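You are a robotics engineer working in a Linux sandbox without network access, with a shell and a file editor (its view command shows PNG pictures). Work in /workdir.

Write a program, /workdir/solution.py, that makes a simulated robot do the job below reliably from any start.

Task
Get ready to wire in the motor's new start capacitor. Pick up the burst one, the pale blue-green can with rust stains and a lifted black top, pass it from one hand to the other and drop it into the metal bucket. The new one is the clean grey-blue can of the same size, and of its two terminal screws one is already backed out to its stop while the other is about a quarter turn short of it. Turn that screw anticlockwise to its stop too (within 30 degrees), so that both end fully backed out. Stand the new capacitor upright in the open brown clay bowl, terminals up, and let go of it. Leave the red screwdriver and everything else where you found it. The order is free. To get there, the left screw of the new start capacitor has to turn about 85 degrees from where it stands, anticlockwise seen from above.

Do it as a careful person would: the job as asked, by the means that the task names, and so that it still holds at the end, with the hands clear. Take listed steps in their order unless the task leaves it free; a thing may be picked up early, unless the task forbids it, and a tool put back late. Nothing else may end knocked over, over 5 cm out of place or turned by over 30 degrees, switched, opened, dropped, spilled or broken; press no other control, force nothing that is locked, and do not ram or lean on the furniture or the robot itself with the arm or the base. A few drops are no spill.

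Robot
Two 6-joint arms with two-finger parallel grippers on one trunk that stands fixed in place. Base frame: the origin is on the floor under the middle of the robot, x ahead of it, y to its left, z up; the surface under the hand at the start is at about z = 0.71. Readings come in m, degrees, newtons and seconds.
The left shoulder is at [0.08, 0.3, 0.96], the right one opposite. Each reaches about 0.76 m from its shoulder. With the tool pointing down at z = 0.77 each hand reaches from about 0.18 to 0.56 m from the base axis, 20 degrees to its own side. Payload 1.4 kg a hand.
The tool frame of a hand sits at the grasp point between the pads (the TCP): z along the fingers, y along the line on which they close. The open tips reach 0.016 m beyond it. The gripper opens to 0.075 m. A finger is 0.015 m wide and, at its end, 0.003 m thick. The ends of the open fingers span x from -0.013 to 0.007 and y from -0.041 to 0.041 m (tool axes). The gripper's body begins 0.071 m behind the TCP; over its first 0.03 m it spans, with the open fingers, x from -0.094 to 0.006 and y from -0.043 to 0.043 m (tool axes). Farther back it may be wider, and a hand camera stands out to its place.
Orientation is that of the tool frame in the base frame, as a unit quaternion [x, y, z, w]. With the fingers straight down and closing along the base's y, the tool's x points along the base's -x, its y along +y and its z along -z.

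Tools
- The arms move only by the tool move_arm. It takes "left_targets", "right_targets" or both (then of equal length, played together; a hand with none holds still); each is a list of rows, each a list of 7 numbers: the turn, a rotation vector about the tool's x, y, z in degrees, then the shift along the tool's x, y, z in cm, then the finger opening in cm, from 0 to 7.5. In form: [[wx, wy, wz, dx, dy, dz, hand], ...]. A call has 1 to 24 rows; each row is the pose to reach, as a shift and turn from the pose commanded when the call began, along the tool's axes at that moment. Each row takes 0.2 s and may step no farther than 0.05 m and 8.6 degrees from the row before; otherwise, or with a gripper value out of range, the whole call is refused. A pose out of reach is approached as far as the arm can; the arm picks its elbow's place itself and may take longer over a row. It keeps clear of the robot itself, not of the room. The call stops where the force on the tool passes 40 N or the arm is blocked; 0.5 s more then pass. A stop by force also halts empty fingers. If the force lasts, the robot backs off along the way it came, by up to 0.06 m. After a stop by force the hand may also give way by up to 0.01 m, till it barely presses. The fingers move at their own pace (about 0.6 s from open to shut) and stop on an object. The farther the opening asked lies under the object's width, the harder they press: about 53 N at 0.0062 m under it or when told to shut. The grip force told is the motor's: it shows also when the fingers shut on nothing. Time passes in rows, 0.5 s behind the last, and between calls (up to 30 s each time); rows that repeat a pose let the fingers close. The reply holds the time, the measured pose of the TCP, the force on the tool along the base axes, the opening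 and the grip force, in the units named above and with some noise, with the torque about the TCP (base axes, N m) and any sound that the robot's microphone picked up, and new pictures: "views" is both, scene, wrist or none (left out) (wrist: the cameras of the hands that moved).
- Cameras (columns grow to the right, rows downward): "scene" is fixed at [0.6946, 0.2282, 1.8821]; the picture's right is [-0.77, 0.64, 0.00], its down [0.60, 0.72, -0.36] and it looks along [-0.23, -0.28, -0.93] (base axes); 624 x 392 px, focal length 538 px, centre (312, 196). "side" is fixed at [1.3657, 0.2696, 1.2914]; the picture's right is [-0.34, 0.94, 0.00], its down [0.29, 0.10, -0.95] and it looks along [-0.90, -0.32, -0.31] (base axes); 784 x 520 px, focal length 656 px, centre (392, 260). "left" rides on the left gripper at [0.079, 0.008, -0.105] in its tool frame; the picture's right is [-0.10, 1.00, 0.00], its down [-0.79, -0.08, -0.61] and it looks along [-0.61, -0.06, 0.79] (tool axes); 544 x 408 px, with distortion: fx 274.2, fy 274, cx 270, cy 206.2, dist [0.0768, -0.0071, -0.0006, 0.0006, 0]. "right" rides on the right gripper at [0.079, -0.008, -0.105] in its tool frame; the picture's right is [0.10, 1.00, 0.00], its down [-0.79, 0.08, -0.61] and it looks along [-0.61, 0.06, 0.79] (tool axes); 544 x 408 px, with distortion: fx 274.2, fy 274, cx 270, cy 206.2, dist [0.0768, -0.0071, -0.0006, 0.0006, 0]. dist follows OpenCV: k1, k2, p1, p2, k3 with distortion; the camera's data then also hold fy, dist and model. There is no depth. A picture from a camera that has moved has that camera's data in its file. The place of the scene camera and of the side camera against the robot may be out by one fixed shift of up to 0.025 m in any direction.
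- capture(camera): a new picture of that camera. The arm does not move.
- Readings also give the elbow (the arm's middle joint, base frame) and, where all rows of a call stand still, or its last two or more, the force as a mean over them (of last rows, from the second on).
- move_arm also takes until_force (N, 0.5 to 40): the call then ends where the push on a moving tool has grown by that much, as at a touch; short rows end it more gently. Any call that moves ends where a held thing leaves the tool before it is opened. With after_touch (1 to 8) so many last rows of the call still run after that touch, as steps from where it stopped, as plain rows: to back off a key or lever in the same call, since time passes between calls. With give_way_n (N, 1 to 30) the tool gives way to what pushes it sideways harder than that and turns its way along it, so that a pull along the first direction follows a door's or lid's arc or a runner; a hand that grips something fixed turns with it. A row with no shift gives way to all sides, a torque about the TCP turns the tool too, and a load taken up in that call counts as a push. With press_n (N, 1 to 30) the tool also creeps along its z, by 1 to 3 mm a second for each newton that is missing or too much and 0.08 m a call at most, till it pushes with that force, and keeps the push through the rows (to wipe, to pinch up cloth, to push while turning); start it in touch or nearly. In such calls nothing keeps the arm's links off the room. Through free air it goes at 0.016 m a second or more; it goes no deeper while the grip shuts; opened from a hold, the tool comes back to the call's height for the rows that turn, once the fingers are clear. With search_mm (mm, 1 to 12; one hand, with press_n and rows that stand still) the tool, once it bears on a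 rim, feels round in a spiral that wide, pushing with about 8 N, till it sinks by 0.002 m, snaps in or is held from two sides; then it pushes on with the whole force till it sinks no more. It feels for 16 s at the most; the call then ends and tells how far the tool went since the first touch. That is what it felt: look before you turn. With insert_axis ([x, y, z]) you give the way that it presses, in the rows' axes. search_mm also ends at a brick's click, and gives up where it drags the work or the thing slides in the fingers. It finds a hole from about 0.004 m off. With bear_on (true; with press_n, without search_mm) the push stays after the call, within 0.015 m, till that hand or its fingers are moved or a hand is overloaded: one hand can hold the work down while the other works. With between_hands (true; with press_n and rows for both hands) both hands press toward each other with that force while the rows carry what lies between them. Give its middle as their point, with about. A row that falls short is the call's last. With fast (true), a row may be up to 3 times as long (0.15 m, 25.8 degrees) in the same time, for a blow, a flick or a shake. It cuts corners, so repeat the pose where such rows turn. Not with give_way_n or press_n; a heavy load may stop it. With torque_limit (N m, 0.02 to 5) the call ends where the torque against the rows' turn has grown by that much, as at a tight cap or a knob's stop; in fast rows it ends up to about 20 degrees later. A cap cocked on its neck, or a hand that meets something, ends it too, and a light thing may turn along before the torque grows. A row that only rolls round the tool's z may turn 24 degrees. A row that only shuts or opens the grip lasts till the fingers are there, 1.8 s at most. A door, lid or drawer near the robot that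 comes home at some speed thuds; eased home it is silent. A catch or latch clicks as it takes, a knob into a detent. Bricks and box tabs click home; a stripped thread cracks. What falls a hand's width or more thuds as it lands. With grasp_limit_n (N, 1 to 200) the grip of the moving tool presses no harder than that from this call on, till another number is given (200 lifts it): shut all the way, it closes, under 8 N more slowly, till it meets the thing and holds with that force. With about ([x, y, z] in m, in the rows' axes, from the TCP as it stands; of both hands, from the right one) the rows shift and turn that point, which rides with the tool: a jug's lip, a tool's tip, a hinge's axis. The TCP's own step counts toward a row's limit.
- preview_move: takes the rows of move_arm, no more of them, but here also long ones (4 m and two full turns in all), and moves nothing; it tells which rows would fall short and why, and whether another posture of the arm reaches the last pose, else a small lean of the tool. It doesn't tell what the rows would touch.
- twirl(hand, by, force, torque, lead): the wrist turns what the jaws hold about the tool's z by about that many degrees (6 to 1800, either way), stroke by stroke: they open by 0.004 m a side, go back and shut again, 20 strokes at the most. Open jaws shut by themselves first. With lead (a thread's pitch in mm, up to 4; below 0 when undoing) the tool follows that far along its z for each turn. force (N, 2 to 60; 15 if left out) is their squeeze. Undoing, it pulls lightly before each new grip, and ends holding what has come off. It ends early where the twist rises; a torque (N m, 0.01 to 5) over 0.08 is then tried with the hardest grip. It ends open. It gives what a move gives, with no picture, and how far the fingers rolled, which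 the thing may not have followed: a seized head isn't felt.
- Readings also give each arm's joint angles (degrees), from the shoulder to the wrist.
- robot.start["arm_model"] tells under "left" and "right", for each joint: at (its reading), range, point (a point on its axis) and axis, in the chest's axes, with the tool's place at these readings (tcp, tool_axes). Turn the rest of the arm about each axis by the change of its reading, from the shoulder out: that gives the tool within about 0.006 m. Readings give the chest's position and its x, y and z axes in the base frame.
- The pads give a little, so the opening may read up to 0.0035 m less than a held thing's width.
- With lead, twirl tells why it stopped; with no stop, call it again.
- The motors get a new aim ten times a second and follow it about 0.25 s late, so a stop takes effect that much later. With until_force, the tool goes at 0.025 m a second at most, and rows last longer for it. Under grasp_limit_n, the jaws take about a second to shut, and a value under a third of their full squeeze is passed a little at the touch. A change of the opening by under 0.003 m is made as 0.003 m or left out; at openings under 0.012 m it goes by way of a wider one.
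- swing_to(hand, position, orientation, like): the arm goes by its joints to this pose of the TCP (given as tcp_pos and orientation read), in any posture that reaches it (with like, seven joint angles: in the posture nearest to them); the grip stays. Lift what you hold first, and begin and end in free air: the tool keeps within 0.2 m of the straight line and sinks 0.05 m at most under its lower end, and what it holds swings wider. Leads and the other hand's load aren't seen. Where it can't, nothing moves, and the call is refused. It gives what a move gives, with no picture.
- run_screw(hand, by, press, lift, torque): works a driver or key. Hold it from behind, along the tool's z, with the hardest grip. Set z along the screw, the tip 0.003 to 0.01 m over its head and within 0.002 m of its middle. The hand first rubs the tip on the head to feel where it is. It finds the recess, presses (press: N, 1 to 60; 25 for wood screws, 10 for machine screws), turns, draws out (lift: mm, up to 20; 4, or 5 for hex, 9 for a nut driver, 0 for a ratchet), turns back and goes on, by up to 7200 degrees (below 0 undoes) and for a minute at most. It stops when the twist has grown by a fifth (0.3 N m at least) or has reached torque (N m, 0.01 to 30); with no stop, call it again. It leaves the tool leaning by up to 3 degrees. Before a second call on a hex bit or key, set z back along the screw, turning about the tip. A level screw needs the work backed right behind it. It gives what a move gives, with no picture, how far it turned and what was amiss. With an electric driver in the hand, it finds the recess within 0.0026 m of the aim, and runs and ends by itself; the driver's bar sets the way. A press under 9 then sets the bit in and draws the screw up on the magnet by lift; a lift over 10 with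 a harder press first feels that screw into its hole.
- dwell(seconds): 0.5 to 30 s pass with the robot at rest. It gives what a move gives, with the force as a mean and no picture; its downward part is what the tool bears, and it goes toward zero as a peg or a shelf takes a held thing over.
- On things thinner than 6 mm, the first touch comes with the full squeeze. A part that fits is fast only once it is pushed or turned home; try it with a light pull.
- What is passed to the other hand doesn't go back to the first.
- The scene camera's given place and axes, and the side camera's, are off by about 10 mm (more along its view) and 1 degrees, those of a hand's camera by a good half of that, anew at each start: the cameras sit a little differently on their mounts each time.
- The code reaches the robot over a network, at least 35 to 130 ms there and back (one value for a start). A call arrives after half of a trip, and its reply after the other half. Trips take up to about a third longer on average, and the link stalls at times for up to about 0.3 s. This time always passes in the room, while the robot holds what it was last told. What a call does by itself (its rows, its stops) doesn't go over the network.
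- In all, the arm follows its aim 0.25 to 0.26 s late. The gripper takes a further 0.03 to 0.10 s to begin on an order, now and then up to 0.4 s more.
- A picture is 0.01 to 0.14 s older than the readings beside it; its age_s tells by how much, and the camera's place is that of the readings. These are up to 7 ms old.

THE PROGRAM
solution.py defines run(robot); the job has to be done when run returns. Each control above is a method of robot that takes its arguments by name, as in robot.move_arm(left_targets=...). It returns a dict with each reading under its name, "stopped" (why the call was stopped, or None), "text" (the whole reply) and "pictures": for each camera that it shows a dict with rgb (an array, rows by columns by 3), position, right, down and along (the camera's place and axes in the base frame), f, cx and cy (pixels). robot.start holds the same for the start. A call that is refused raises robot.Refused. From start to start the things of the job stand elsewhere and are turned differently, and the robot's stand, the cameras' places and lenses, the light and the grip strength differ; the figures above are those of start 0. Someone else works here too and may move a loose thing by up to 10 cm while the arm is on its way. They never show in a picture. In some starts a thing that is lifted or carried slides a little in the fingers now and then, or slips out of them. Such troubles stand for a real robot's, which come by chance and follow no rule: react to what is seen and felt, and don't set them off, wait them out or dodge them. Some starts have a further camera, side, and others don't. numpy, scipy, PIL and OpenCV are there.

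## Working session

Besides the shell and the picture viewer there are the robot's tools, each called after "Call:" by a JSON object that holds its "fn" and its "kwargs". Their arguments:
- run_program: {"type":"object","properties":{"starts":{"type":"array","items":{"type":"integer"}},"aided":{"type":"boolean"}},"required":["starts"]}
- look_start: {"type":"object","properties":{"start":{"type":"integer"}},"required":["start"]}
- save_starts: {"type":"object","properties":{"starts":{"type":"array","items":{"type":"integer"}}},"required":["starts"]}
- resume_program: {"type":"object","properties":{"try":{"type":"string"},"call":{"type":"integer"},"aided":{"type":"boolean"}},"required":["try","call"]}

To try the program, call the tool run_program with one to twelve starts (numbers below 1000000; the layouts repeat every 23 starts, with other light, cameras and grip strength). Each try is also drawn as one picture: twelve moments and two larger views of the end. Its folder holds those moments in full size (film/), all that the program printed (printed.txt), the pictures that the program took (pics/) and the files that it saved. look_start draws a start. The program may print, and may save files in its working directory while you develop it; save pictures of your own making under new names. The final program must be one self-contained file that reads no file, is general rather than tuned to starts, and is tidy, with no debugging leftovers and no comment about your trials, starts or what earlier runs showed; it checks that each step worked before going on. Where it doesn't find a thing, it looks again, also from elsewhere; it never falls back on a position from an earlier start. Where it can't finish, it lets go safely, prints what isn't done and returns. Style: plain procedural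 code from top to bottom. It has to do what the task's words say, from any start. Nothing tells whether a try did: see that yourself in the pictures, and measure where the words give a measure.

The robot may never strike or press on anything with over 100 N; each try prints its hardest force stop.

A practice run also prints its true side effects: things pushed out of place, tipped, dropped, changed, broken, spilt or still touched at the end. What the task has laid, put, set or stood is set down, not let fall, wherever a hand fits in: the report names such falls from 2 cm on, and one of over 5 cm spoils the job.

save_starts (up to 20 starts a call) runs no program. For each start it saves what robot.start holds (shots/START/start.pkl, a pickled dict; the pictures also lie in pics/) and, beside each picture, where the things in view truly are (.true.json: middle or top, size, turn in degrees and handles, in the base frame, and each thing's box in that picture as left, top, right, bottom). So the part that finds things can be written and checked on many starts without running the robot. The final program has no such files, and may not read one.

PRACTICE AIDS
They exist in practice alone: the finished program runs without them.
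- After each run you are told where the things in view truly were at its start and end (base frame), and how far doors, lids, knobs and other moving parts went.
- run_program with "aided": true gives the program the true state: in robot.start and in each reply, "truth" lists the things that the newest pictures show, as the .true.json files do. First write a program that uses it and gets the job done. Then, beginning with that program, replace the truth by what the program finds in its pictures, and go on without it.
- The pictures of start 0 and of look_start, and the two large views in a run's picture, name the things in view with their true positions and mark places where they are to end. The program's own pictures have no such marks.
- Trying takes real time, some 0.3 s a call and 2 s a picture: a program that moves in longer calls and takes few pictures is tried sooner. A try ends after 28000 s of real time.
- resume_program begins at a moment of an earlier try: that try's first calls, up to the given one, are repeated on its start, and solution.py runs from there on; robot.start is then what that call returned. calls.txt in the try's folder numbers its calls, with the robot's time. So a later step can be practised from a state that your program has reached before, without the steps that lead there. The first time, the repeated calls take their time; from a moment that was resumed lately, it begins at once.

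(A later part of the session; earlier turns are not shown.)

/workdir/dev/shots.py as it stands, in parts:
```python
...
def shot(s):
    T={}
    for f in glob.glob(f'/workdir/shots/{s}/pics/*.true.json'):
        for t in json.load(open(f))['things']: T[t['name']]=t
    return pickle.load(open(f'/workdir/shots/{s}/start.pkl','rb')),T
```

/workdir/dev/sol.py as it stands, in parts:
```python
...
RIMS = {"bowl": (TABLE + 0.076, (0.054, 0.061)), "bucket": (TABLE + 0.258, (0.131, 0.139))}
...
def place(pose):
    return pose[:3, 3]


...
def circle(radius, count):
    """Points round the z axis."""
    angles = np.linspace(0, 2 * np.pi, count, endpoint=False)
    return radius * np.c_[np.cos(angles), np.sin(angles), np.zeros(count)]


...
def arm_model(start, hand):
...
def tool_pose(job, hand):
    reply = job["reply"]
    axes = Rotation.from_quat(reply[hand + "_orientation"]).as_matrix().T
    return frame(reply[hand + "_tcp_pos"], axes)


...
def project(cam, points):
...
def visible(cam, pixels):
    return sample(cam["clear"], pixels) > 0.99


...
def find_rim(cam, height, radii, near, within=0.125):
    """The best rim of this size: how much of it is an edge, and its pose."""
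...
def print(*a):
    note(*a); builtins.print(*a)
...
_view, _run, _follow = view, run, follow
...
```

Call:
{"fn": "run_program", "kwargs": {"starts": [1000,1001,1002,1003,1004,1005,1006,1007,1008,1009,1010,1011]}}

```text
start 1000: the program ran to its end; ended at 246 s after 160 calls; force stops 0; side effects: none; picture: runs/025_start1000/film.png
truly, at the start (base frame, m): burst start capacitor middle [0.511, -0.24, 0.735], turned -90.0 degrees; metal bucket middle [0.498, 0.185, 0.84], turned 1.0 degrees; new start capacitor middle [0.529, -0.1, 0.735], turned -90.0 degrees; clay bowl middle [0.768, -0.043, 0.748], turned -40.0 degrees; red screwdriver middle [0.502, -0.447, 0.723], turned -90.0 degrees; metal bucket handle middle [0.5, 0.092, 0.945], turned to 93.0 degrees (shut 93.0, open -93.0)
truly, at the end (base frame, m): burst start capacitor middle [0.5, 0.186, 0.739], turned -110.0 degrees; metal bucket middle [0.498, 0.185, 0.84], turned 1.0 degrees; new start capacitor middle [0.77, -0.047, 0.776], turned -70.0 degrees; clay bowl middle [0.768, -0.043, 0.748], turned -40.0 degrees; red screwdriver middle [0.502, -0.447, 0.723], turned -90.0 degrees
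truly, parts that move: metal bucket handle turns from 93 (shut) to -93 (open) degrees: 93 at the start, 93 to 93 on the way, 93 at the end; right screw of the new start capacitor turns from 0 (shut) to 1200 (open) degrees: 1200 at the start, 1200 to 1200 on the way, 1200 at the end; left screw of the new start capacitor turns from 0 (shut) to 1200 (open) degrees: 1110 at the start, 1109.8 to 1200 on the way, 1200 at the end; meter dial turns from 0 (shut) to 135 (open) degrees: 0 at the start, 0 to 0 on the way, 0 at the end
Done: the burst capacitor is in the bucket
Done: the new capacitor's left screw is backed out
Done: the new capacitor stands in the bowl

start 1001: the program ran to its end; ended at 23 s after 19 calls; force stops 0; side effects: none; picture: runs/025_start1001/film.png
truly, at the start (base frame, m): burst start capacitor middle [0.511, -0.19, 0.735], turned -90.0 degrees; metal bucket middle [0.625, 0.312, 0.84], turned -148.0 degrees; new start capacitor middle [0.529, -0.05, 0.735], turned -90.0 degrees; clay bowl middle [0.706, -0.119, 0.748], turned 35.0 degrees; red screwdriver middle [0.502, -0.397, 0.723], turned -90.0 degrees; left screw of the burst start capacitor middle [0.567, -0.18, 0.736], turned to 300.0 degrees (shut 0.0, open 1200.0); metal bucket handle middle [0.576, 0.39, 0.945], turned to 93.0 degrees (shut 93.0, open -93.0); right screw of the new start capacitor middle [0.583, -0.059, 0.737], turned to 1200.0 degrees (shut 0.0, open 1200.0)
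truly, at the end (base frame, m): burst start capacitor middle [0.511, -0.19, 0.735], turned -90.0 degrees; metal bucket middle [0.625, 0.312, 0.84], turned -148.0 degrees; new start capacitor middle [0.529, -0.05, 0.735], turned -90.0 degrees; clay bowl middle [0.706, -0.119, 0.748], turned 35.0 degrees; red screwdriver middle [0.502, -0.397, 0.723], turned -90.0 degrees; metal bucket handle middle [0.576, 0.39, 0.945], turned to 93.0 degrees (shut 93.0, open -93.0); left screw of the burst start capacitor middle [0.567, -0.18, 0.736], turned to 300.0 degrees (shut 0.0, open 1200.0)
truly, parts that move: left screw of the burst start capacitor turns from 0 (shut) to 1200 (open) degrees: 300 at the start, 300 to 300 on the way, 300 at the end; metal bucket handle turns from 93 (shut) to -93 (open) degrees: 93 at the start, 93 to 93 on the way, 93 at the end; right screw of the new start capacitor turns from 0 (shut) to 1200 (open) degrees: 1200 at the start, 1200 to 1200 on the way, 1200 at the end
get_ready: the bucket can't be seen
get_ready: the bucket can't be seen
get_ready: the bucket can't be seen
get_ready: the bucket can't be seen
NOT done: the burst capacitor is in the bucket
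NOT done: the new capacitor's left screw is backed out
NOT done: the new capacitor stands in the bowl

start 1002: the program ran to its end; ended at 258 s after 174 calls; force stops 0; side effects: none; picture: runs/025_start1002/film.png
truly, at the start (base frame, m): burst start capacitor middle [0.511, -0.14, 0.735], turned -90.0 degrees; metal bucket middle [0.549, 0.393, 0.84], turned -132.0 degrees; new start capacitor middle [0.529, 0.0, 0.735], turned -90.0 degrees; clay bowl middle [0.725, 0.023, 0.748], turned -135.0 degrees; red screwdriver middle [0.502, -0.347, 0.723], turned -90.0 degrees; metal bucket handle middle [0.48, 0.455, 0.945], turned to 93.0 degrees (shut 93.0, open -93.0); left screw of the burst start capacitor middle [0.567, -0.13, 0.736], turned to 300.0 degrees (shut 0.0, open 1200.0); right screw of the new start capacitor middle [0.583, -0.009, 0.737], turned to 1200.0 degrees (shut 0.0, open 1200.0)
truly, at the end (base frame, m): burst start capacitor middle [0.607, 0.415, 0.775], turned -115.0 degrees; metal bucket middle [0.55, 0.394, 0.84], turned -132.0 degrees; new start capacitor middle [0.73, 0.023, 0.776], turned -64.0 degrees; clay bowl middle [0.725, 0.023, 0.748], turned -135.0 degrees; metal bucket handle middle [0.482, 0.456, 0.945], turned to 93.0 degrees (shut 93.0, open -93.0); red screwdriver middle [0.502, -0.347, 0.723], turned -90.0 degrees
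truly, parts that move: metal bucket handle turns from 93 (shut) to -93 (open) degrees: 93 at the start, 93 to 93 on the way, 93 at the end; left screw of the burst start capacitor turns from 0 (shut) to 1200 (open) degrees: 300 at the start, 300 to 300 on the way, 300 at the end; right screw of the new start capacitor turns from 0 (shut) to 1200 (open) degrees: 1200 at the start, 1200 to 1200 on the way, 1200 at the end; left screw of the new start capacitor turns from 0 (shut) to 1200 (open) degrees: 1110 at the start, 1109.7 to 1200 on the way, 1200 at the end
Done: the burst capacitor is in the bucket
Done: the new capacitor's left screw is backed out
Done: the new capacitor stands in the bowl

start 1003: the program ran to its end; ended at 272 s after 185 calls; force stops 0; side effects: none; picture: runs/025_start1003/film.png
truly, at the start (base frame, m): burst start capacitor middle [0.511, -0.19, 0.735], turned -90.0 degrees; metal bucket middle [0.627, 0.158, 0.84], turned 85.0 degrees; left screw of the new start capacitor middle [0.583, -0.04, 0.737], turned to 1110.0 degrees (shut 0.0, open 1200.0); new start capacitor middle [0.529, -0.05, 0.735], turned -90.0 degrees; clay bowl middle [0.707, -0.148, 0.748], turned 94.0 degrees; red screwdriver middle [0.502, -0.397, 0.723], turned -90.0 degrees; metal bucket handle middle [0.719, 0.15, 0.945], turned to 93.0 degrees (shut 93.0, open -93.0)
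truly, at the end (base frame, m): burst start capacitor middle [0.659, 0.183, 0.739], turned -146.0 degrees; metal bucket middle [0.629, 0.156, 0.84], turned 85.0 degrees; new start capacitor middle [0.709, -0.15, 0.776], turned -97.0 degrees; clay bowl middle [0.707, -0.148, 0.748], turned 94.0 degrees; red screwdriver middle [0.502, -0.397, 0.723], turned -90.0 degrees
truly, parts that move: left screw of the new start capacitor turns from 0 (shut) to 1200 (open) degrees: 1110 at the start, 1109.7 to 1200 on the way, 1200 at the end; metal bucket handle turns from 93 (shut) to -93 (open) degrees: 93 at the start, 93 to 93 on the way, 93 at the end; right screw of the new start capacitor turns from 0 (shut) to 1200 (open) degrees: 1200 at the start, 1199.9 to 1200 on the way, 1199.9 at the end; right screw of the burst start capacitor turns from 0 (shut) to 1200 (open) degrees: 300 at the start, 300 to 300 on the way, 300 at the end; left screw of the burst start capacitor turns from 0 (shut) to 1200 (open) degrees: 300 at the start, 300 to 300 on the way, 300 at the end; blue reset button slides from 0 (shut) to 6 (open) mm: -0 at the start, -0 to -0 on the way, -0 at the end; green start button slides from 0 (shut) to 6 (open) mm: -0 at the start, -0 to -0 on the way, -0 at the end
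bin_burst_can: the can isn't where it was
Done: the burst capacitor is in the bucket
Done: the new capacitor's left screw is backed out
Done: the new capacitor stands in the bowl

start 1004: the program ran to its end; ended at 244 s after 166 calls; force stops 0; side effects: none; picture: runs/025_start1004/film.png
truly, at the start (base frame, m): burst start capacitor middle [0.511, -0.19, 0.735], turned -90.0 degrees; metal bucket middle [0.628, 0.308, 0.84], turned 159.0 degrees; new start capacitor middle [0.529, -0.05, 0.735], turned -90.0 degrees; clay bowl middle [0.716, -0.214, 0.748], turned -113.0 degrees; red screwdriver middle [0.502, -0.397, 0.723], turned -90.0 degrees; right screw of the new start capacitor middle [0.583, -0.059, 0.737], turned to 1200.0 degrees (shut 0.0, open 1200.0); metal bucket handle middle [0.662, 0.394, 0.945], turned to 93.0 degrees (shut 93.0, open -93.0)
truly, at the end (base frame, m): burst start capacitor middle [0.661, 0.355, 0.739], turned -127.0 degrees; metal bucket middle [0.631, 0.307, 0.84], turned 159.0 degrees; left screw of the new start capacitor middle [0.714, -0.207, 0.829], turned to 1200.0 degrees (shut 0.0, open 1200.0); new start capacitor middle [0.714, -0.216, 0.776], turned -102.0 degrees; clay bowl middle [0.716, -0.214, 0.748], turned -113.0 degrees; red screwdriver middle [0.502, -0.397, 0.723], turned -90.0 degrees; metal bucket handle middle [0.665, 0.394, 0.945], turned to 93.0 degrees (shut 93.0, open -93.0)
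truly, parts that move: right screw of the new start capacitor turns from 0 (shut) to 1200 (open) degrees: 1200 at the start, 1200 to 1200 on the way, 1200 at the end; metal bucket handle turns from 93 (shut) to -93 (open) degrees: 93 at the start, 93 to 93 on the way, 93 at the end; blue reset button slides from 0 (shut) to 6 (open) mm: -0 at the start, -0 to -0 on the way, -0 at the end; green start button slides from 0 (shut) to 6 (open) mm: -0 at the start, -0 to -0 on the way, -0 at the end; left screw of the new start capacitor turns from 0 (shut) to 1200 (open) degrees: 1110 at the start, 1110 to 1200 on the way, 1200 at the end; red stop button slides from 0 (shut) to 6 (open) mm: -0 at the start, -0 to -0 on the way, -0 at the end
Done: the burst capacitor is in the bucket
Done: the new capacitor's left screw is backed out
Done: the new capacitor stands in the bowl

start 1005: the program ran to its end; ended at 252 s after 166 calls; force stops 0; side effects: none; picture: runs/025_start1005/film.png
truly, at the start (base frame, m): burst start capacitor middle [0.511, -0.19, 0.735], turned -90.0 degrees; metal bucket middle [0.623, 0.352, 0.84], turned 119.0 degrees; new start capacitor middle [0.529, -0.05, 0.735], turned -90.0 degrees; clay bowl middle [0.792, -0.096, 0.748], turned -119.0 degrees; red screwdriver middle [0.502, -0.397, 0.723], turned -90.0 degrees; right screw of the new start capacitor middle [0.583, -0.059, 0.737], turned to 1200.0 degrees (shut 0.0, open 1200.0); metal bucket handle middle [0.704, 0.396, 0.945], turned to 93.0 degrees (shut 93.0, open -93.0)
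truly, at the end (base frame, m): burst start capacitor middle [0.633, 0.401, 0.739], turned -87.0 degrees; metal bucket middle [0.626, 0.352, 0.84], turned 119.0 degrees; new start capacitor middle [0.797, -0.097, 0.776], turned -75.0 degrees; clay bowl middle [0.792, -0.096, 0.748], turned -119.0 degrees; red screwdriver middle [0.502, -0.397, 0.723], turned -90.0 degrees
truly, parts that move: right screw of the new start capacitor turns from 0 (shut) to 1200 (open) degrees: 1200 at the start, 1200 to 1200 on the way, 1200 at the end; metal bucket handle turns from 93 (shut) to -93 (open) degrees: 93 at the start, 93 to 93 on the way, 93 at the end; blue reset button slides from 0 (shut) to 6 (open) mm: -0 at the start, -0 to -0 on the way, -0 at the end; left screw of the new start capacitor turns from 0 (shut) to 1200 (open) degrees: 1110 at the start, 1109.8 to 1200 on the way, 1199.9 at the end; meter dial turns from 0 (shut) to 135 (open) degrees: 0 at the start, 0 to 0 on the way, 0 at the end
Done: the burst capacitor is in the bucket
Done: the new capacitor's left screw is backed out
Done: the new capacitor stands in the bowl

start 1006: the program ran to its end; ended at 262 s after 171 calls; force stops 0; side effects: none; picture: runs/025_start1006/film.png
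truly, at the start (base frame, m): burst start capacitor middle [0.561, -0.24, 0.735], turned -90.0 degrees; metal bucket middle [0.612, 0.209, 0.84], turned -41.0 degrees; new start capacitor middle [0.579, -0.1, 0.735], turned -90.0 degrees; clay bowl middle [0.818, -0.227, 0.748], turned 56.0 degrees; red screwdriver middle [0.552, -0.447, 0.723], turned -90.0 degrees; metal bucket handle middle [0.551, 0.139, 0.945], turned to 93.0 degrees (shut 93.0, open -93.0)
truly, at the end (base frame, m): burst start capacitor middle [0.617, 0.157, 0.739], turned 86.0 degrees; metal bucket middle [0.615, 0.209, 0.84], turned -41.0 degrees; new start capacitor middle [0.81, -0.224, 0.776], turned -64.0 degrees; clay bowl middle [0.818, -0.227, 0.748], turned 56.0 degrees; red screwdriver middle [0.552, -0.447, 0.723], turned -90.0 degrees
truly, parts that move: metal bucket handle turns from 93 (shut) to -93 (open) degrees: 93 at the start, 93 to 93 on the way, 93 at the end; right screw of the new start capacitor turns from 0 (shut) to 1200 (open) degrees: 1200 at the start, 1200 to 1200 on the way, 1200 at the end; left screw of the new start capacitor turns from 0 (shut) to 1200 (open) degrees: 1110 at the start, 1109.7 to 1200 on the way, 1200 at the end; blue reset button slides from 0 (shut) to 6 (open) mm: -0 at the start, -0 to -0 on the way, -0 at the end; green start button slides from 0 (shut) to 6 (open) mm: -0 at the start, -0 to -0 on the way, -0 at the end; red stop button slides from 0 (shut) to 6 (open) mm: -0 at the start, -0 to -0 on the way, -0 at the end
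Done: the burst capacitor is in the bucket
Done: the new capacitor's left screw is backed out
Done: the new capacitor stands in the bowl

start 1007: the program ran to its end; ended at 264 s after 166 calls; force stops 0; side effects: none; picture: runs/025_start1007/film.png
truly, at the start (base frame, m): burst start capacitor middle [0.511, -0.24, 0.735], turned -90.0 degrees; metal bucket middle [0.454, 0.213, 0.84], turned 141.0 degrees; new start capacitor middle [0.529, -0.1, 0.735], turned -90.0 degrees; clay bowl middle [0.749, -0.026, 0.748], turned 128.0 degrees; metal bucket handle middle [0.513, 0.285, 0.945], turned to 93.0 degrees (shut 93.0, open -93.0); red screwdriver middle [0.502, -0.447, 0.723], turned -90.0 degrees
truly, at the end (base frame, m): burst start capacitor middle [0.462, 0.202, 0.739], turned -106.0 degrees; metal bucket middle [0.454, 0.213, 0.84], turned 141.0 degrees; new start capacitor middle [0.748, -0.024, 0.776], turned -68.0 degrees; clay bowl middle [0.749, -0.026, 0.748], turned 128.0 degrees; red screwdriver middle [0.502, -0.447, 0.723], turned -90.0 degrees; metal bucket handle middle [0.513, 0.285, 0.945], turned to 93.0 degrees (shut 93.0, open -93.0)
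truly, parts that move: metal bucket handle turns from 93 (shut) to -93 (open) degrees: 93 at the start, 93 to 93 on the way, 93 at the end; right screw of the new start capacitor turns from 0 (shut) to 1200 (open) degrees: 1200 at the start, 1200 to 1200 on the way, 1200 at the end; left screw of the new start capacitor turns from 0 (shut) to 1200 (open) degrees: 1110 at the start, 1109.8 to 1200 on the way, 1200 at the end
Done: the burst capacitor is in the bucket
Done: the new capacitor's left screw is backed out
Done: the new capacitor stands in the bowl

start 1008: the program ran to its end; ended at 278 s after 182 calls; force stops 0; side effects: none; picture: runs/025_start1008/film.png
truly, at the start (base frame, m): burst start capacitor middle [0.511, -0.19, 0.735], turned -90.0 degrees; metal bucket middle [0.64, 0.282, 0.84], turned -178.0 degrees; new start capacitor middle [0.529, -0.05, 0.735], turned -90.0 degrees; clay bowl middle [0.744, -0.051, 0.748], turned -5.0 degrees; red screwdriver middle [0.502, -0.397, 0.723], turned -90.0 degrees; right screw of the new start capacitor middle [0.583, -0.059, 0.737], turned to 1200.0 degrees (shut 0.0, open 1200.0); metal bucket handle middle [0.637, 0.375, 0.945], turned to 93.0 degrees (shut 93.0, open -93.0)
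truly, at the end (base frame, m): burst start capacitor middle [0.67, 0.313, 0.739], turned -118.0 degrees; metal bucket middle [0.642, 0.281, 0.84], turned -178.0 degrees; new start capacitor middle [0.735, -0.054, 0.776], turned -49.0 degrees; clay bowl middle [0.744, -0.051, 0.748], turned -5.0 degrees; red screwdriver middle [0.502, -0.397, 0.723], turned -90.0 degrees; metal bucket handle middle [0.639, 0.373, 0.945], turned to 93.0 degrees (shut 93.0, open -93.0)
truly, parts that move: right screw of the new start capacitor turns from 0 (shut) to 1200 (open) degrees: 1200 at the start, 1200 to 1200 on the way, 1200 at the end; metal bucket handle turns from 93 (shut) to -93 (open) degrees: 93 at the start, 93 to 93 on the way, 93 at the end; left screw of the new start capacitor turns from 0 (shut) to 1200 (open) degrees: 1110 at the start, 1109.2 to 1200 on the way, 1200 at the end
Done: the burst capacitor is in the bucket
turn_screw: stopped in row 4 (right hand): the held thing left the tool; the commanded pose is now the measured one
Done: the new capacitor's left screw is backed out
Done: the new capacitor stands in the bowl

start 1009: the program ran to its end; ended at 236 s after 158 calls; force stops 0; side effects: none; picture: runs/025_start1009/film.png
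truly, at the start (base frame, m): burst start capacitor middle [0.561, -0.24, 0.735], turned -90.0 degrees; metal bucket middle [0.585, 0.188, 0.84], turned -5.0 degrees; new start capacitor middle [0.579, -0.1, 0.735], turned -90.0 degrees; clay bowl middle [0.721, -0.288, 0.748], turned 25.0 degrees; red screwdriver middle [0.552, -0.447, 0.723], turned -90.0 degrees; metal bucket handle middle [0.576, 0.096, 0.945], turned to 93.0 degrees (shut 93.0, open -93.0)
truly, at the end (base frame, m): burst start capacitor middle [0.618, 0.168, 0.739], turned -91.0 degrees; metal bucket middle [0.587, 0.188, 0.84], turned -5.0 degrees; left screw of the new start capacitor middle [0.725, -0.272, 0.829], turned to 1200.0 degrees (shut 0.0, open 1200.0); new start capacitor middle [0.728, -0.282, 0.776], turned -88.0 degrees; clay bowl middle [0.721, -0.288, 0.748], turned 25.0 degrees; red screwdriver middle [0.552, -0.447, 0.723], turned -90.0 degrees; right screw of the new start capacitor middle [0.726, -0.291, 0.829], turned to 1200.0 degrees (shut 0.0, open 1200.0)
truly, parts that move: metal bucket handle turns from 93 (shut) to -93 (open) degrees: 93 at the start, 93 to 93 on the way, 93 at the end; left screw of the new start capacitor turns from 0 (shut) to 1200 (open) degrees: 1110 at the start, 1109.7 to 1200 on the way, 1200 at the end; right screw of the new start capacitor turns from 0 (shut) to 1200 (open) degrees: 1200 at the start, 1200 to 1200 on the way, 1200 at the end; red stop button slides from 0 (shut) to 6 (open) mm: -0 at the start, -0 to -0 on the way, -0 at the end
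Done: the burst capacitor is in the bucket
Done: the new capacitor's left screw is backed out
Done: the new capacitor stands in the bowl

start 1010: the program ran to its end; ended at 354 s after 224 calls; force stops 0; side effects: none; picture: runs/025_start1010/film.png
truly, at the start (base frame, m): burst start capacitor middle [0.561, -0.14, 0.735], turned -90.0 degrees; metal bucket middle [0.571, 0.396, 0.84], turned -176.0 degrees; new start capacitor middle [0.579, 0.0, 0.735], turned -90.0 degrees; clay bowl middle [0.796, -0.159, 0.748], turned -162.0 degrees; red screwdriver middle [0.552, -0.347, 0.723], turned -90.0 degrees; metal bucket handle middle [0.565, 0.488, 0.945], turned to 93.0 degrees (shut 93.0, open -93.0)
truly, at the end (base frame, m): burst start capacitor middle [0.543, 0.384, 0.739], turned -91.0 degrees; metal bucket middle [0.572, 0.396, 0.84], turned -176.0 degrees; left screw of the new start capacitor middle [0.794, -0.154, 0.829], turned to 1199.9 degrees (shut 0.0, open 1200.0); new start capacitor middle [0.798, -0.163, 0.776], turned -79.0 degrees; clay bowl middle [0.796, -0.159, 0.748], turned -162.0 degrees; red screwdriver middle [0.552, -0.347, 0.723], turned -90.0 degrees; metal bucket handle middle [0.566, 0.488, 0.945], turned to 93.0 degrees (shut 93.0, open -93.0)
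truly, parts that move: metal bucket handle turns from 93 (shut) to -93 (open) degrees: 93 at the start, 93 to 93 on the way, 93 at the end; right screw of the new start capacitor turns from 0 (shut) to 1200 (open) degrees: 1200 at the start, 1200 to 1200 on the way, 1200 at the end; left screw of the burst start capacitor turns from 0 (shut) to 1200 (open) degrees: 300 at the start, 300 to 300 on the way, 300 at the end; right screw of the burst start capacitor turns from 0 (shut) to 1200 (open) degrees: 300 at the start, 300 to 300 on the way, 300 at the end; left screw of the new start capacitor turns from 0 (shut) to 1200 (open) degrees: 1110 at the start, 1110 to 1200 on the way, 1199.9 at the end; blue reset button slides from 0 (shut) to 6 (open) mm: -0 at the start, -0 to -0 on the way, -0 at the end; green start button slides from 0 (shut) to 6 (open) mm: -0 at the start, -0 to -0 on the way, -0 at the end
bin_burst_can: stopped in row 4 (right hand): the held thing left the tool; the commanded pose is now the measured one
bin_burst_can: stopped in row 8 (right hand): the held thing left the tool; the commanded pose is now the measured one
Done: the burst capacitor is in the bucket
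Done: the new capacitor's left screw is backed out
Done: the new capacitor stands in the bowl

start 1011: the program ran to its end; ended at 253 s after 166 calls; force stops 0; side effects: none; picture: runs/025_start1011/film.png
truly, at the start (base frame, m): burst start capacitor middle [0.561, -0.19, 0.735], turned -90.0 degrees; metal bucket middle [0.569, 0.337, 0.84], turned -28.0 degrees; new start capacitor middle [0.579, -0.05, 0.735], turned -90.0 degrees; clay bowl middle [0.785, -0.061, 0.748], turned 27.0 degrees; red screwdriver middle [0.552, -0.397, 0.723], turned -90.0 degrees; metal bucket handle middle [0.525, 0.256, 0.945], turned to 93.0 degrees (shut 93.0, open -93.0)
truly, at the end (base frame, m): burst start capacitor middle [0.583, 0.336, 0.739], turned 100.0 degrees; metal bucket middle [0.569, 0.337, 0.84], turned -29.0 degrees; new start capacitor middle [0.777, -0.058, 0.776], turned -72.0 degrees; clay bowl middle [0.785, -0.061, 0.748], turned 26.0 degrees; red screwdriver middle [0.552, -0.397, 0.723], turned -90.0 degrees; metal bucket handle middle [0.525, 0.256, 0.945], turned to 93.0 degrees (shut 93.0, open -93.0)
truly, parts that move: metal bucket handle turns from 93 (shut) to -93 (open) degrees: 93 at the start, 93 to 93 on the way, 93 at the end; right screw of the new start capacitor turns from 0 (shut) to 1200 (open) degrees: 1200 at the start, 1200 to 1200 on the way, 1200 at the end; left screw of the new start capacitor turns from 0 (shut) to 1200 (open) degrees: 1110 at the start, 1109.7 to 1200 on the way, 1200 at the end
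Done: the burst capacitor is in the bucket
Done: the new capacitor's left screw is backed out
Done: the new capacitor stands in the bowl
```

```bash
cd /workdir; ls runs/025_start1001/pics; cat runs/025_start1001/calls.txt | cut -c1-150
```

```text
000_left.json
000_left.png
000_right.json
000_right.png
000_scene.json
000_scene.png
000_side.json
000_side.png
005_scene.json
005_scene.png
006_scene.json
006_scene.png
009_scene.json
009_scene.png
010_scene.json
010_scene.png
013_scene.json
013_scene.png
014_scene.json
014_scene.png
017_scene.json
017_scene.png
018_scene.json
018_scene.png
1 2.6 s move_arm
2 5.2 s move_arm
3 7.2 s move_arm
4 7.3 s capture
5 7.5 s capture
6 9.3 s move_arm
7 11.1 s move_arm
8 11.2 s capture
9 11.4 s capture
10 13.2 s move_arm
11 15.1 s move_arm
12 15.2 s capture
13 15.3 s capture
14 17.2 s move_arm
15 19.0 s move_arm
16 19.1 s capture
17 19.2 s capture
18 21.1 s move_arm
19 22.9 s move_arm
```

View /workdir/runs/025_start1001/film.png

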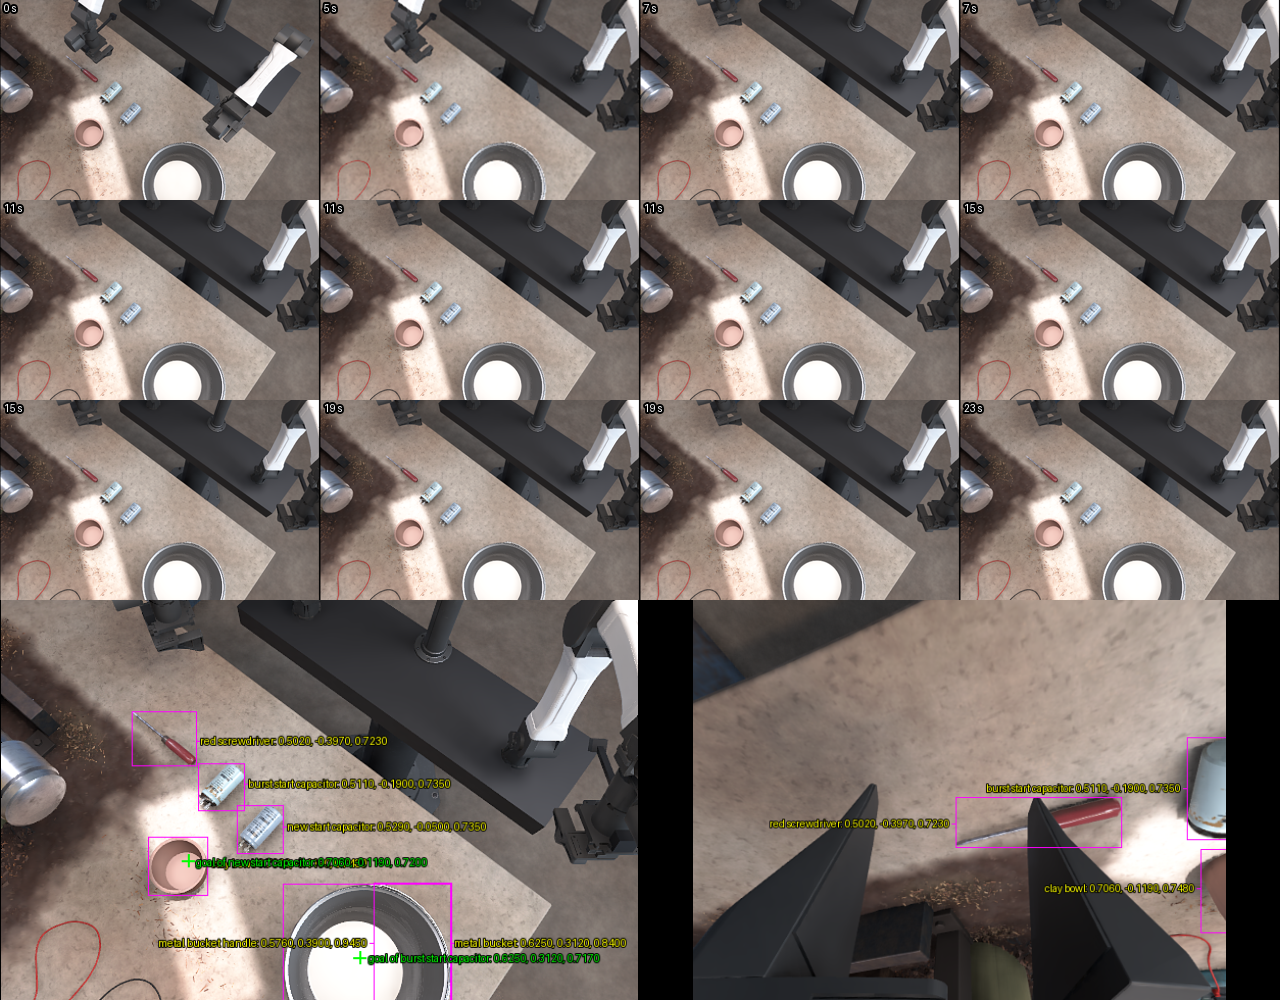

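Call:
{"fn": "save_starts", "kwargs": {"starts": [1001,2001,2002,2003,2004,2005,2006,2007,2008,2009,2010,2011,2012,2013,2014,2015,2016,2017,2018,2019]}}

```text
shots/1001: start.pkl, pics/000_scene.true.json, pics/000_right.true.json, pics/000_left.true.json, pics/000_side.true.json
shots/2001: start.pkl, pics/000_scene.true.json, pics/000_right.true.json, pics/000_left.true.json, pics/000_side.true.json
shots/2002: start.pkl, pics/000_scene.true.json, pics/000_right.true.json, pics/000_left.true.json, pics/000_side.true.json
shots/2003: start.pkl, pics/000_scene.true.json, pics/000_right.true.json, pics/000_left.true.json, pics/000_side.true.json
shots/2004: start.pkl, pics/000_scene.true.json, pics/000_right.true.json, pics/000_left.true.json, pics/000_side.true.json
start 2005: the simulator could not run this start; take another
shots/2006: start.pkl, pics/000_scene.true.json, pics/000_right.true.json, pics/000_left.true.json, pics/000_side.true.json
shots/2007: start.pkl, pics/000_scene.true.json, pics/000_right.true.json, pics/000_left.true.json, pics/000_side.true.json
shots/2008: start.pkl, pics/000_scene.true.json, pics/000_right.true.json, pics/000_left.true.json, pics/000_side.true.json
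shots/2009: start.pkl, pics/000_scene.true.json, pics/000_right.true.json, pics/000_left.true.json, pics/000_side.true.json
shots/2010: start.pkl, pics/000_scene.true.json, pics/000_right.true.json, pics/000_left.true.json, pics/000_side.true.json
shots/2011: start.pkl, pics/000_scene.true.json, pics/000_right.true.json, pics/000_left.true.json, pics/000_side.true.json
shots/2012: start.pkl, pics/000_scene.true.json, pics/000_right.true.json, pics/000_left.true.json, pics/000_side.true.json
shots/2013: start.pkl, pics/000_scene.true.json, pics/000_right.true.json, pics/000_left.true.json, pics/000_side.true.json
shots/2014: start.pkl, pics/000_scene.true.json, pics/000_right.true.json, pics/000_left.true.json, pics/000_side.true.json
shots/2015: start.pkl, pics/000_scene.true.json, pics/000_right.true.json, pics/000_left.true.json, pics/000_side.true.json
shots/2016: start.pkl, pics/000_scene.true.json, pics/000_right.true.json, pics/000_left.true.json, pics/000_side.true.json
shots/2017: start.pkl, pics/000_scene.true.json, pics/000_right.true.json, pics/000_left.true.json, pics/000_side.true.json
shots/2018: start.pkl, pics/000_scene.true.json, pics/000_right.true.json, pics/000_left.true.json, pics/000_side.true.json
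shots/2019: start.pkl, pics/000_scene.true.json, pics/000_right.true.json, pics/000_left.true.json, pics/000_side.true.json
```

```bash
cd /workdir; ls shots | wc -l; ls shots/1001 shots/1001/pics; cat shots/1001/pics/*scene.true.json | head -c 1500; cat dev/shots.py | head -40; df -h /workdir | tail -1
```

```text
59
shots/1001:
pics
start.pkl

shots/1001/pics:
000_left.json
000_left.png
000_left.true.json
000_right.json
000_right.png
000_right.true.json
000_scene.json
000_scene.png
000_scene.true.json
000_side.json
000_side.png
000_side.true.json
{"time_s": 0.0, "things": [{"name": "burst start capacitor", "centre": [0.511, -0.19, 0.735], "size": [0.05, 0.049, 0.122], "yaw": -90.0, "tilt": 90, "foot_top_z": [0.71, 0.759], "box": [193, 160, 238, 206]}, {"name": "metal bucket", "centre": [0.625, 0.312, 0.84], "size": [0.28, 0.276, 0.26], "yaw": -148.0, "tilt": 0, "foot_top_z": [0.71, 0.97], "box": [276, 278, 440, 392]}, {"name": "new start capacitor", "centre": [0.529, -0.05, 0.735], "size": [0.05, 0.049, 0.118], "yaw": -90.0, "tilt": 90, "foot_top_z": [0.71, 0.759], "box": [231, 201, 276, 248]}, {"name": "clay bowl", "centre": [0.706, -0.119, 0.748], "size": [0.124, 0.121, 0.076], "yaw": 35.0, "tilt": 0, "foot_top_z": [0.71, 0.786], "box": [144, 232, 202, 289]}, {"name": "red screwdriver", "centre": [0.502, -0.397, 0.723], "size": [0.026, 0.026, 0.218], "yaw": -90.0, "tilt": 90, "foot_top_z": [0.71, 0.736], "box": [128, 109, 191, 162]}, {"name": "left screw of the burst start capacitor", "centre": [0.567, -0.18, 0.736], "moves": "turns", "axis": [0.0, 0.0, 1.0], "pivot": [0.567, -0.18, 0.735], "now": 300.0, "shut_open": [0.0, 1200.0]}, {"name": "metal bucket handle", "centre": [0.576, 0.39, 0.945], "handles": [[0.547, 0.435, 0.942]], "moves": "turns", "axis": [-0.85,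 -0.53, 0.0], "pivot": [0.625, 0.312, 0.95], "now": 93.0, "shut_open": [93.0, -93.0], "box": [365, 277, 441, 392]}, {"name": "right screw of the new start capacitor", "centre": [0.583, -0.059, 0.737], "moves": "turns", "axis": [0.0, 0.0, 1.0], "pivot": [0.5import json,glob,pickle,numpy as np
def shot(s):
    T={}
    for f in glob.glob(f'/workdir/shots/{s}/pics/*.true.json'):
        for t in json.load(open(f))['things']: T[t['name']]=t
    return pickle.load(open(f'/workdir/shots/{s}/start.pkl','rb')),T
/dev/vda        252G  7.3G   74G   9% /
```

Call:
{"fn": "save_starts", "kwargs": {"starts": [2020,2021,2022,2023,2024,2025,2026,2027,2028,2029,2030,2031,2032,2033,2034,2035,2036,2037,2038,2039]}}

```text
shots/2020: start.pkl, pics/000_scene.true.json, pics/000_right.true.json, pics/000_left.true.json, pics/000_side.true.json
shots/2021: start.pkl, pics/000_scene.true.json, pics/000_right.true.json, pics/000_left.true.json, pics/000_side.true.json
shots/2022: start.pkl, pics/000_scene.true.json, pics/000_right.true.json, pics/000_left.true.json, pics/000_side.true.json
shots/2023: start.pkl, pics/000_scene.true.json, pics/000_right.true.json, pics/000_left.true.json, pics/000_side.true.json
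shots/2024: start.pkl, pics/000_scene.true.json, pics/000_right.true.json, pics/000_left.true.json, pics/000_side.true.json
shots/2025: start.pkl, pics/000_scene.true.json, pics/000_right.true.json, pics/000_left.true.json, pics/000_side.true.json
shots/2026: start.pkl, pics/000_scene.true.json, pics/000_right.true.json, pics/000_left.true.json, pics/000_side.true.json
shots/2027: start.pkl, pics/000_scene.true.json, pics/000_right.true.json, pics/000_left.true.json, pics/000_side.true.json
shots/2028: start.pkl, pics/000_scene.true.json, pics/000_right.true.json, pics/000_left.true.json, pics/000_side.true.json
shots/2029: start.pkl, pics/000_scene.true.json, pics/000_right.true.json, pics/000_left.true.json, pics/000_side.true.json
shots/2030: start.pkl, pics/000_scene.true.json, pics/000_right.true.json, pics/000_left.true.json, pics/000_side.true.json
shots/2031: start.pkl, pics/000_scene.true.json, pics/000_right.true.json, pics/000_left.true.json, pics/000_side.true.json
shots/2032: start.pkl, pics/000_scene.true.json, pics/000_right.true.json, pics/000_left.true.json, pics/000_side.true.json
shots/2033: start.pkl, pics/000_scene.true.json, pics/000_right.true.json, pics/000_left.true.json, pics/000_side.true.json
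shots/2034: start.pkl, pics/000_scene.true.json, pics/000_right.true.json, pics/000_left.true.json, pics/000_side.true.json
shots/2035: start.pkl, pics/000_scene.true.json, pics/000_right.true.json, pics/000_left.true.json, pics/000_side.true.json
shots/2036: start.pkl, pics/000_scene.true.json, pics/000_right.true.json, pics/000_left.true.json, pics/000_side.true.json
shots/2037: start.pkl, pics/000_scene.true.json, pics/000_right.true.json, pics/000_left.true.json, pics/000_side.true.json
shots/2038: start.pkl, pics/000_scene.true.json, pics/000_right.true.json, pics/000_left.true.json, pics/000_side.true.json
shots/2039: start.pkl, pics/000_scene.true.json, pics/000_right.true.json, pics/000_left.true.json, pics/000_side.true.json
```

Call:
{"fn": "save_starts", "kwargs": {"starts": [2040,2041,2042,2043,2044,2045,2046,2047,2048,2049,2050,2051,2052,2053,2054,2055,2056,2057,2058,2059]}}

```text
shots/2040: start.pkl, pics/000_scene.true.json, pics/000_right.true.json, pics/000_left.true.json, pics/000_side.true.json
shots/2041: start.pkl, pics/000_scene.true.json, pics/000_right.true.json, pics/000_left.true.json, pics/000_side.true.json
shots/2042: start.pkl, pics/000_scene.true.json, pics/000_right.true.json, pics/000_left.true.json, pics/000_side.true.json
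shots/2043: start.pkl, pics/000_scene.true.json, pics/000_right.true.json, pics/000_left.true.json, pics/000_side.true.json
shots/2044: start.pkl, pics/000_scene.true.json, pics/000_right.true.json, pics/000_left.true.json, pics/000_side.true.json
shots/2045: start.pkl, pics/000_scene.true.json, pics/000_right.true.json, pics/000_left.true.json, pics/000_side.true.json
shots/2046: start.pkl, pics/000_scene.true.json, pics/000_right.true.json, pics/000_left.true.json, pics/000_side.true.json
shots/2047: start.pkl, pics/000_scene.true.json, pics/000_right.true.json, pics/000_left.true.json, pics/000_side.true.json
shots/2048: start.pkl, pics/000_scene.true.json, pics/000_right.true.json, pics/000_left.true.json, pics/000_side.true.json
shots/2049: start.pkl, pics/000_scene.true.json, pics/000_right.true.json, pics/000_left.true.json, pics/000_side.true.json
shots/2050: start.pkl, pics/000_scene.true.json, pics/000_right.true.json, pics/000_left.true.json, pics/000_side.true.json
shots/2051: start.pkl, pics/000_scene.true.json, pics/000_right.true.json, pics/000_left.true.json, pics/000_side.true.json
shots/2052: start.pkl, pics/000_scene.true.json, pics/000_right.true.json, pics/000_left.true.json, pics/000_side.true.json
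shots/2053: start.pkl, pics/000_scene.true.json, pics/000_right.true.json, pics/000_left.true.json, pics/000_side.true.json
shots/2054: start.pkl, pics/000_scene.true.json, pics/000_right.true.json, pics/000_left.true.json, pics/000_side.true.json
shots/2055: start.pkl, pics/000_scene.true.json, pics/000_right.true.json, pics/000_left.true.json, pics/000_side.true.json
shots/2056: start.pkl, pics/000_scene.true.json, pics/000_right.true.json, pics/000_left.true.json, pics/000_side.true.json
shots/2057: start.pkl, pics/000_scene.true.json, pics/000_right.true.json, pics/000_left.true.json, pics/000_side.true.json
shots/2058: start.pkl, pics/000_scene.true.json, pics/000_right.true.json, pics/000_left.true.json, pics/000_side.true.json
shots/2059: start.pkl, pics/000_scene.true.json, pics/000_right.true.json, pics/000_left.true.json, pics/000_side.true.json
```

Call:
{"fn": "save_starts", "kwargs": {"starts": [2060,2061,2062,2063,2064,2065,2066,2067,2068,2069,2070,2071,2072,2073,2074,2075,2076,2077,2078,2079]}}

```text
shots/2060: start.pkl, pics/000_scene.true.json, pics/000_right.true.json, pics/000_left.true.json, pics/000_side.true.json
shots/2061: start.pkl, pics/000_scene.true.json, pics/000_right.true.json, pics/000_left.true.json, pics/000_side.true.json
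shots/2062: start.pkl, pics/000_scene.true.json, pics/000_right.true.json, pics/000_left.true.json, pics/000_side.true.json
shots/2063: start.pkl, pics/000_scene.true.json, pics/000_right.true.json, pics/000_left.true.json, pics/000_side.true.json
shots/2064: start.pkl, pics/000_scene.true.json, pics/000_right.true.json, pics/000_left.true.json, pics/000_side.true.json
shots/2065: start.pkl, pics/000_scene.true.json, pics/000_right.true.json, pics/000_left.true.json, pics/000_side.true.json
shots/2066: start.pkl, pics/000_scene.true.json, pics/000_right.true.json, pics/000_left.true.json, pics/000_side.true.json
shots/2067: start.pkl, pics/000_scene.true.json, pics/000_right.true.json, pics/000_left.true.json, pics/000_side.true.json
shots/2068: start.pkl, pics/000_scene.true.json, pics/000_right.true.json, pics/000_left.true.json, pics/000_side.true.json
shots/2069: start.pkl, pics/000_scene.true.json, pics/000_right.true.json, pics/000_left.true.json, pics/000_side.true.json
shots/2070: start.pkl, pics/000_scene.true.json, pics/000_right.true.json, pics/000_left.true.json, pics/000_side.true.json
shots/2071: start.pkl, pics/000_scene.true.json, pics/000_right.true.json, pics/000_left.true.json, pics/000_side.true.json
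shots/2072: start.pkl, pics/000_scene.true.json, pics/000_right.true.json, pics/000_left.true.json, pics/000_side.true.json
shots/2073: start.pkl, pics/000_scene.true.json, pics/000_right.true.json, pics/000_left.true.json, pics/000_side.true.json
shots/2074: start.pkl, pics/000_scene.true.json, pics/000_right.true.json, pics/000_left.true.json, pics/000_side.true.json
shots/2075: start.pkl, pics/000_scene.true.json, pics/000_right.true.json, pics/000_left.true.json, pics/000_side.true.json
shots/2076: start.pkl, pics/000_scene.true.json, pics/000_right.true.json, pics/000_left.true.json, pics/000_side.true.json
shots/2077: start.pkl, pics/000_scene.true.json, pics/000_right.true.json, pics/000_left.true.json, pics/000_side.true.json
shots/2078: start.pkl, pics/000_scene.true.json, pics/000_right.true.json, pics/000_left.true.json, pics/000_side.true.json
shots/2079: start.pkl, pics/000_scene.true.json, pics/000_right.true.json, pics/000_left.true.json, pics/000_side.true.json
```

Call:
{"fn": "save_starts", "kwargs": {"starts": [2080,2081,2082,2083,2084,2085,2086,2087,2088,2089,2090,2091,2092,2093,2094,2095,2096,2097,2098,2099]}}

```text
shots/2080: start.pkl, pics/000_scene.true.json, pics/000_right.true.json, pics/000_left.true.json, pics/000_side.true.json
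shots/2081: start.pkl, pics/000_scene.true.json, pics/000_right.true.json, pics/000_left.true.json, pics/000_side.true.json
shots/2082: start.pkl, pics/000_scene.true.json, pics/000_right.true.json, pics/000_left.true.json, pics/000_side.true.json
shots/2083: start.pkl, pics/000_scene.true.json, pics/000_right.true.json, pics/000_left.true.json, pics/000_side.true.json
shots/2084: start.pkl, pics/000_scene.true.json, pics/000_right.true.json, pics/000_left.true.json, pics/000_side.true.json
shots/2085: start.pkl, pics/000_scene.true.json, pics/000_right.true.json, pics/000_left.true.json, pics/000_side.true.json
shots/2086: start.pkl, pics/000_scene.true.json, pics/000_right.true.json, pics/000_left.true.json, pics/000_side.true.json
shots/2087: start.pkl, pics/000_scene.true.json, pics/000_right.true.json, pics/000_left.true.json, pics/000_side.true.json
shots/2088: start.pkl, pics/000_scene.true.json, pics/000_right.true.json, pics/000_left.true.json, pics/000_side.true.json
shots/2089: start.pkl, pics/000_scene.true.json, pics/000_right.true.json, pics/000_left.true.json, pics/000_side.true.json
shots/2090: start.pkl, pics/000_scene.true.json, pics/000_right.true.json, pics/000_left.true.json, pics/000_side.true.json
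shots/2091: start.pkl, pics/000_scene.true.json, pics/000_right.true.json, pics/000_left.true.json, pics/000_side.true.json
shots/2092: start.pkl, pics/000_scene.true.json, pics/000_right.true.json, pics/000_left.true.json, pics/000_side.true.json
shots/2093: start.pkl, pics/000_scene.true.json, pics/000_right.true.json, pics/000_left.true.json, pics/000_side.true.json
shots/2094: start.pkl, pics/000_scene.true.json, pics/000_right.true.json, pics/000_left.true.json, pics/000_side.true.json
shots/2095: start.pkl, pics/000_scene.true.json, pics/000_right.true.json, pics/000_left.true.json, pics/000_side.true.json
shots/2096: start.pkl, pics/000_scene.true.json, pics/000_right.true.json, pics/000_left.true.json, pics/000_side.true.json
shots/2097: start.pkl, pics/000_scene.true.json, pics/000_right.true.json, pics/000_left.true.json, pics/000_side.true.json
shots/2098: start.pkl, pics/000_scene.true.json, pics/000_right.true.json, pics/000_left.true.json, pics/000_side.true.json
shots/2099: start.pkl, pics/000_scene.true.json, pics/000_right.true.json, pics/000_left.true.json, pics/000_side.true.json
```

```bash
cd /workdir; python3 dev/build.py; cat > dev/survey.py <<'E'
import sys,os,pickle,numpy as np
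sys.path.insert(0,'/workdir/dev')
import sol as S
from shots import shot
S.trace=lambda *a:None
class R:
    def __init__(s,st): s.start=st
    def capture(s,camera): return s.start
def mkjob(st):
    job={"robot":R(st),"reply":st,"seen":{},"sighting":{},"held":dict.fromkeys(S.HANDS),"grip":dict.fromkeys(S.HANDS,S.OPEN),
     "arm":{h:S.arm_model(st,h) for h in S.HANDS},"offset":{n:np.zeros(3) for n in (*S.HANDS,'scene')},'binned':False}
    job["aim"]={h:S.tool_pose(job,h) for h in S.HANDS}
    return job
ALL=sorted(int(x) for x in os.listdir('/workdir/shots'))
def inframe(cam,P):
    px=S.project(cam,P); h,w=cam['rgb'].shape[:2]
    return ((px[:,0]>2)&(px[:,0]<w-3)&(px[:,1]>2)&(px[:,1]<h-3)).mean()
if __name__=='__main__':
    rows=[]
    for s in ALL:
        st,T=shot(s); job=mkjob(st); cam=S._view(job,'scene')
        out=[s]
        for n,k in (('bucket','metal bucket'),('bowl','clay bowl')):
            if k not in T: out+= [-1,-1,-1,-1]; continue
            c=np.r_[T[k]['centre'][:2],S.RIMS[n][0]]; P=S.circle(S.RIMS[n][1][1],90)+c
            sc,rim=S.find_rim(cam,*S.RIMS[n],None)
            out+=[inframe(cam,P),S.visible(cam,S.project(cam,P)[None]).mean(),sc,np.linalg.norm(S.place(rim)-c)]
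        rows.append(out)
    rows=np.array(rows); np.set_printoptions(precision=2,suppress=True,linewidth=200)
    print(len(rows)); print('bucket in frame',np.sort(rows[:,1])[:30]); print('bowl in frame',np.sort(rows[:,5])[:10])
    print(rows[(rows[:,1]<0.9)|(rows[:,5]<1)])
    print('bowl scores',np.sort(rows[:,7])[:15], 'bowl err', np.sort(rows[:,8])[-10:])
    ok=rows[:,2]>0.9; print('bucket scores',np.sort(rows[ok,3])[:15],'err',np.sort(rows[:,4])[-15:])
E
python3 dev/survey.py
```

```text
1592 lines
139
bucket in frame [0.68 0.68 0.73 0.73 0.74 0.74 0.76 0.77 0.78 0.81 0.81 0.83 0.84 0.87 0.88 0.92 0.94 0.96 1.   1.   1.   1.   1.   1.   1.   1.   1.   1.   1.   1.  ]
bowl in frame [1. 1. 1. 1. 1. 1. 1. 1. 1. 1.]
[[   0.      0.84    0.87    0.56    0.02    1.      1.      0.56    0.01]
 [  27.      0.81    0.68    0.56    0.02    1.      1.      0.54    0.01]
 [  36.      0.88    0.87    0.68    0.01    1.      1.      0.68    0.02]
 [  37.      0.76    0.76    0.52    0.01    1.      1.      0.63    0.01]
 [1001.      0.68    0.69    0.43    0.03    1.      1.      0.68    0.03]
 [2023.      0.68    0.7     0.36    0.01    1.      1.      0.66    0.02]
 [2032.      0.74    0.76    0.52    0.02    1.      1.      0.57    0.02]
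 [2049.      0.78    0.8     0.68    0.02    1.      1.      0.58    0.02]
 [2056.      0.73    0.76    0.56    0.02    1.      1.      0.68    0.02]
 [2070.      0.87    0.89    0.62    0.      1.      1.      0.57    0.01]
 [2077.      0.73    0.73    0.48    0.01    1.      1.      0.59    0.02]
 [2082.      0.83    0.84    0.64    0.01    1.      1.      0.64    0.01]
 [2092.      0.77    0.78    0.59    0.01    1.      1.      0.59    0.02]
 [2093.      0.81    0.83    0.53    0.01    1.      1.      0.57    0.  ]
 [2095.      0.74    0.74    0.62    0.01    1.      1.      0.56    0.02]]
bowl scores [0.48 0.49 0.49 0.5  0.51 0.51 0.51 0.52 0.53 0.54 0.54 0.54 0.54 0.54 0.55] bowl err [0.04 0.04 0.04 0.04 0.04 0.04 0.04 0.04 0.05 0.06]
bucket scores [0.5  0.52 0.53 0.53 0.53 0.54 0.55 0.55 0.56 0.57 0.57 0.57 0.58 0.58 0.58] err [0.03 0.03 0.03 0.03 0.03 0.03 0.03 0.04 0.04 0.04 0.04 0.04 0.04 0.04 0.04]
```

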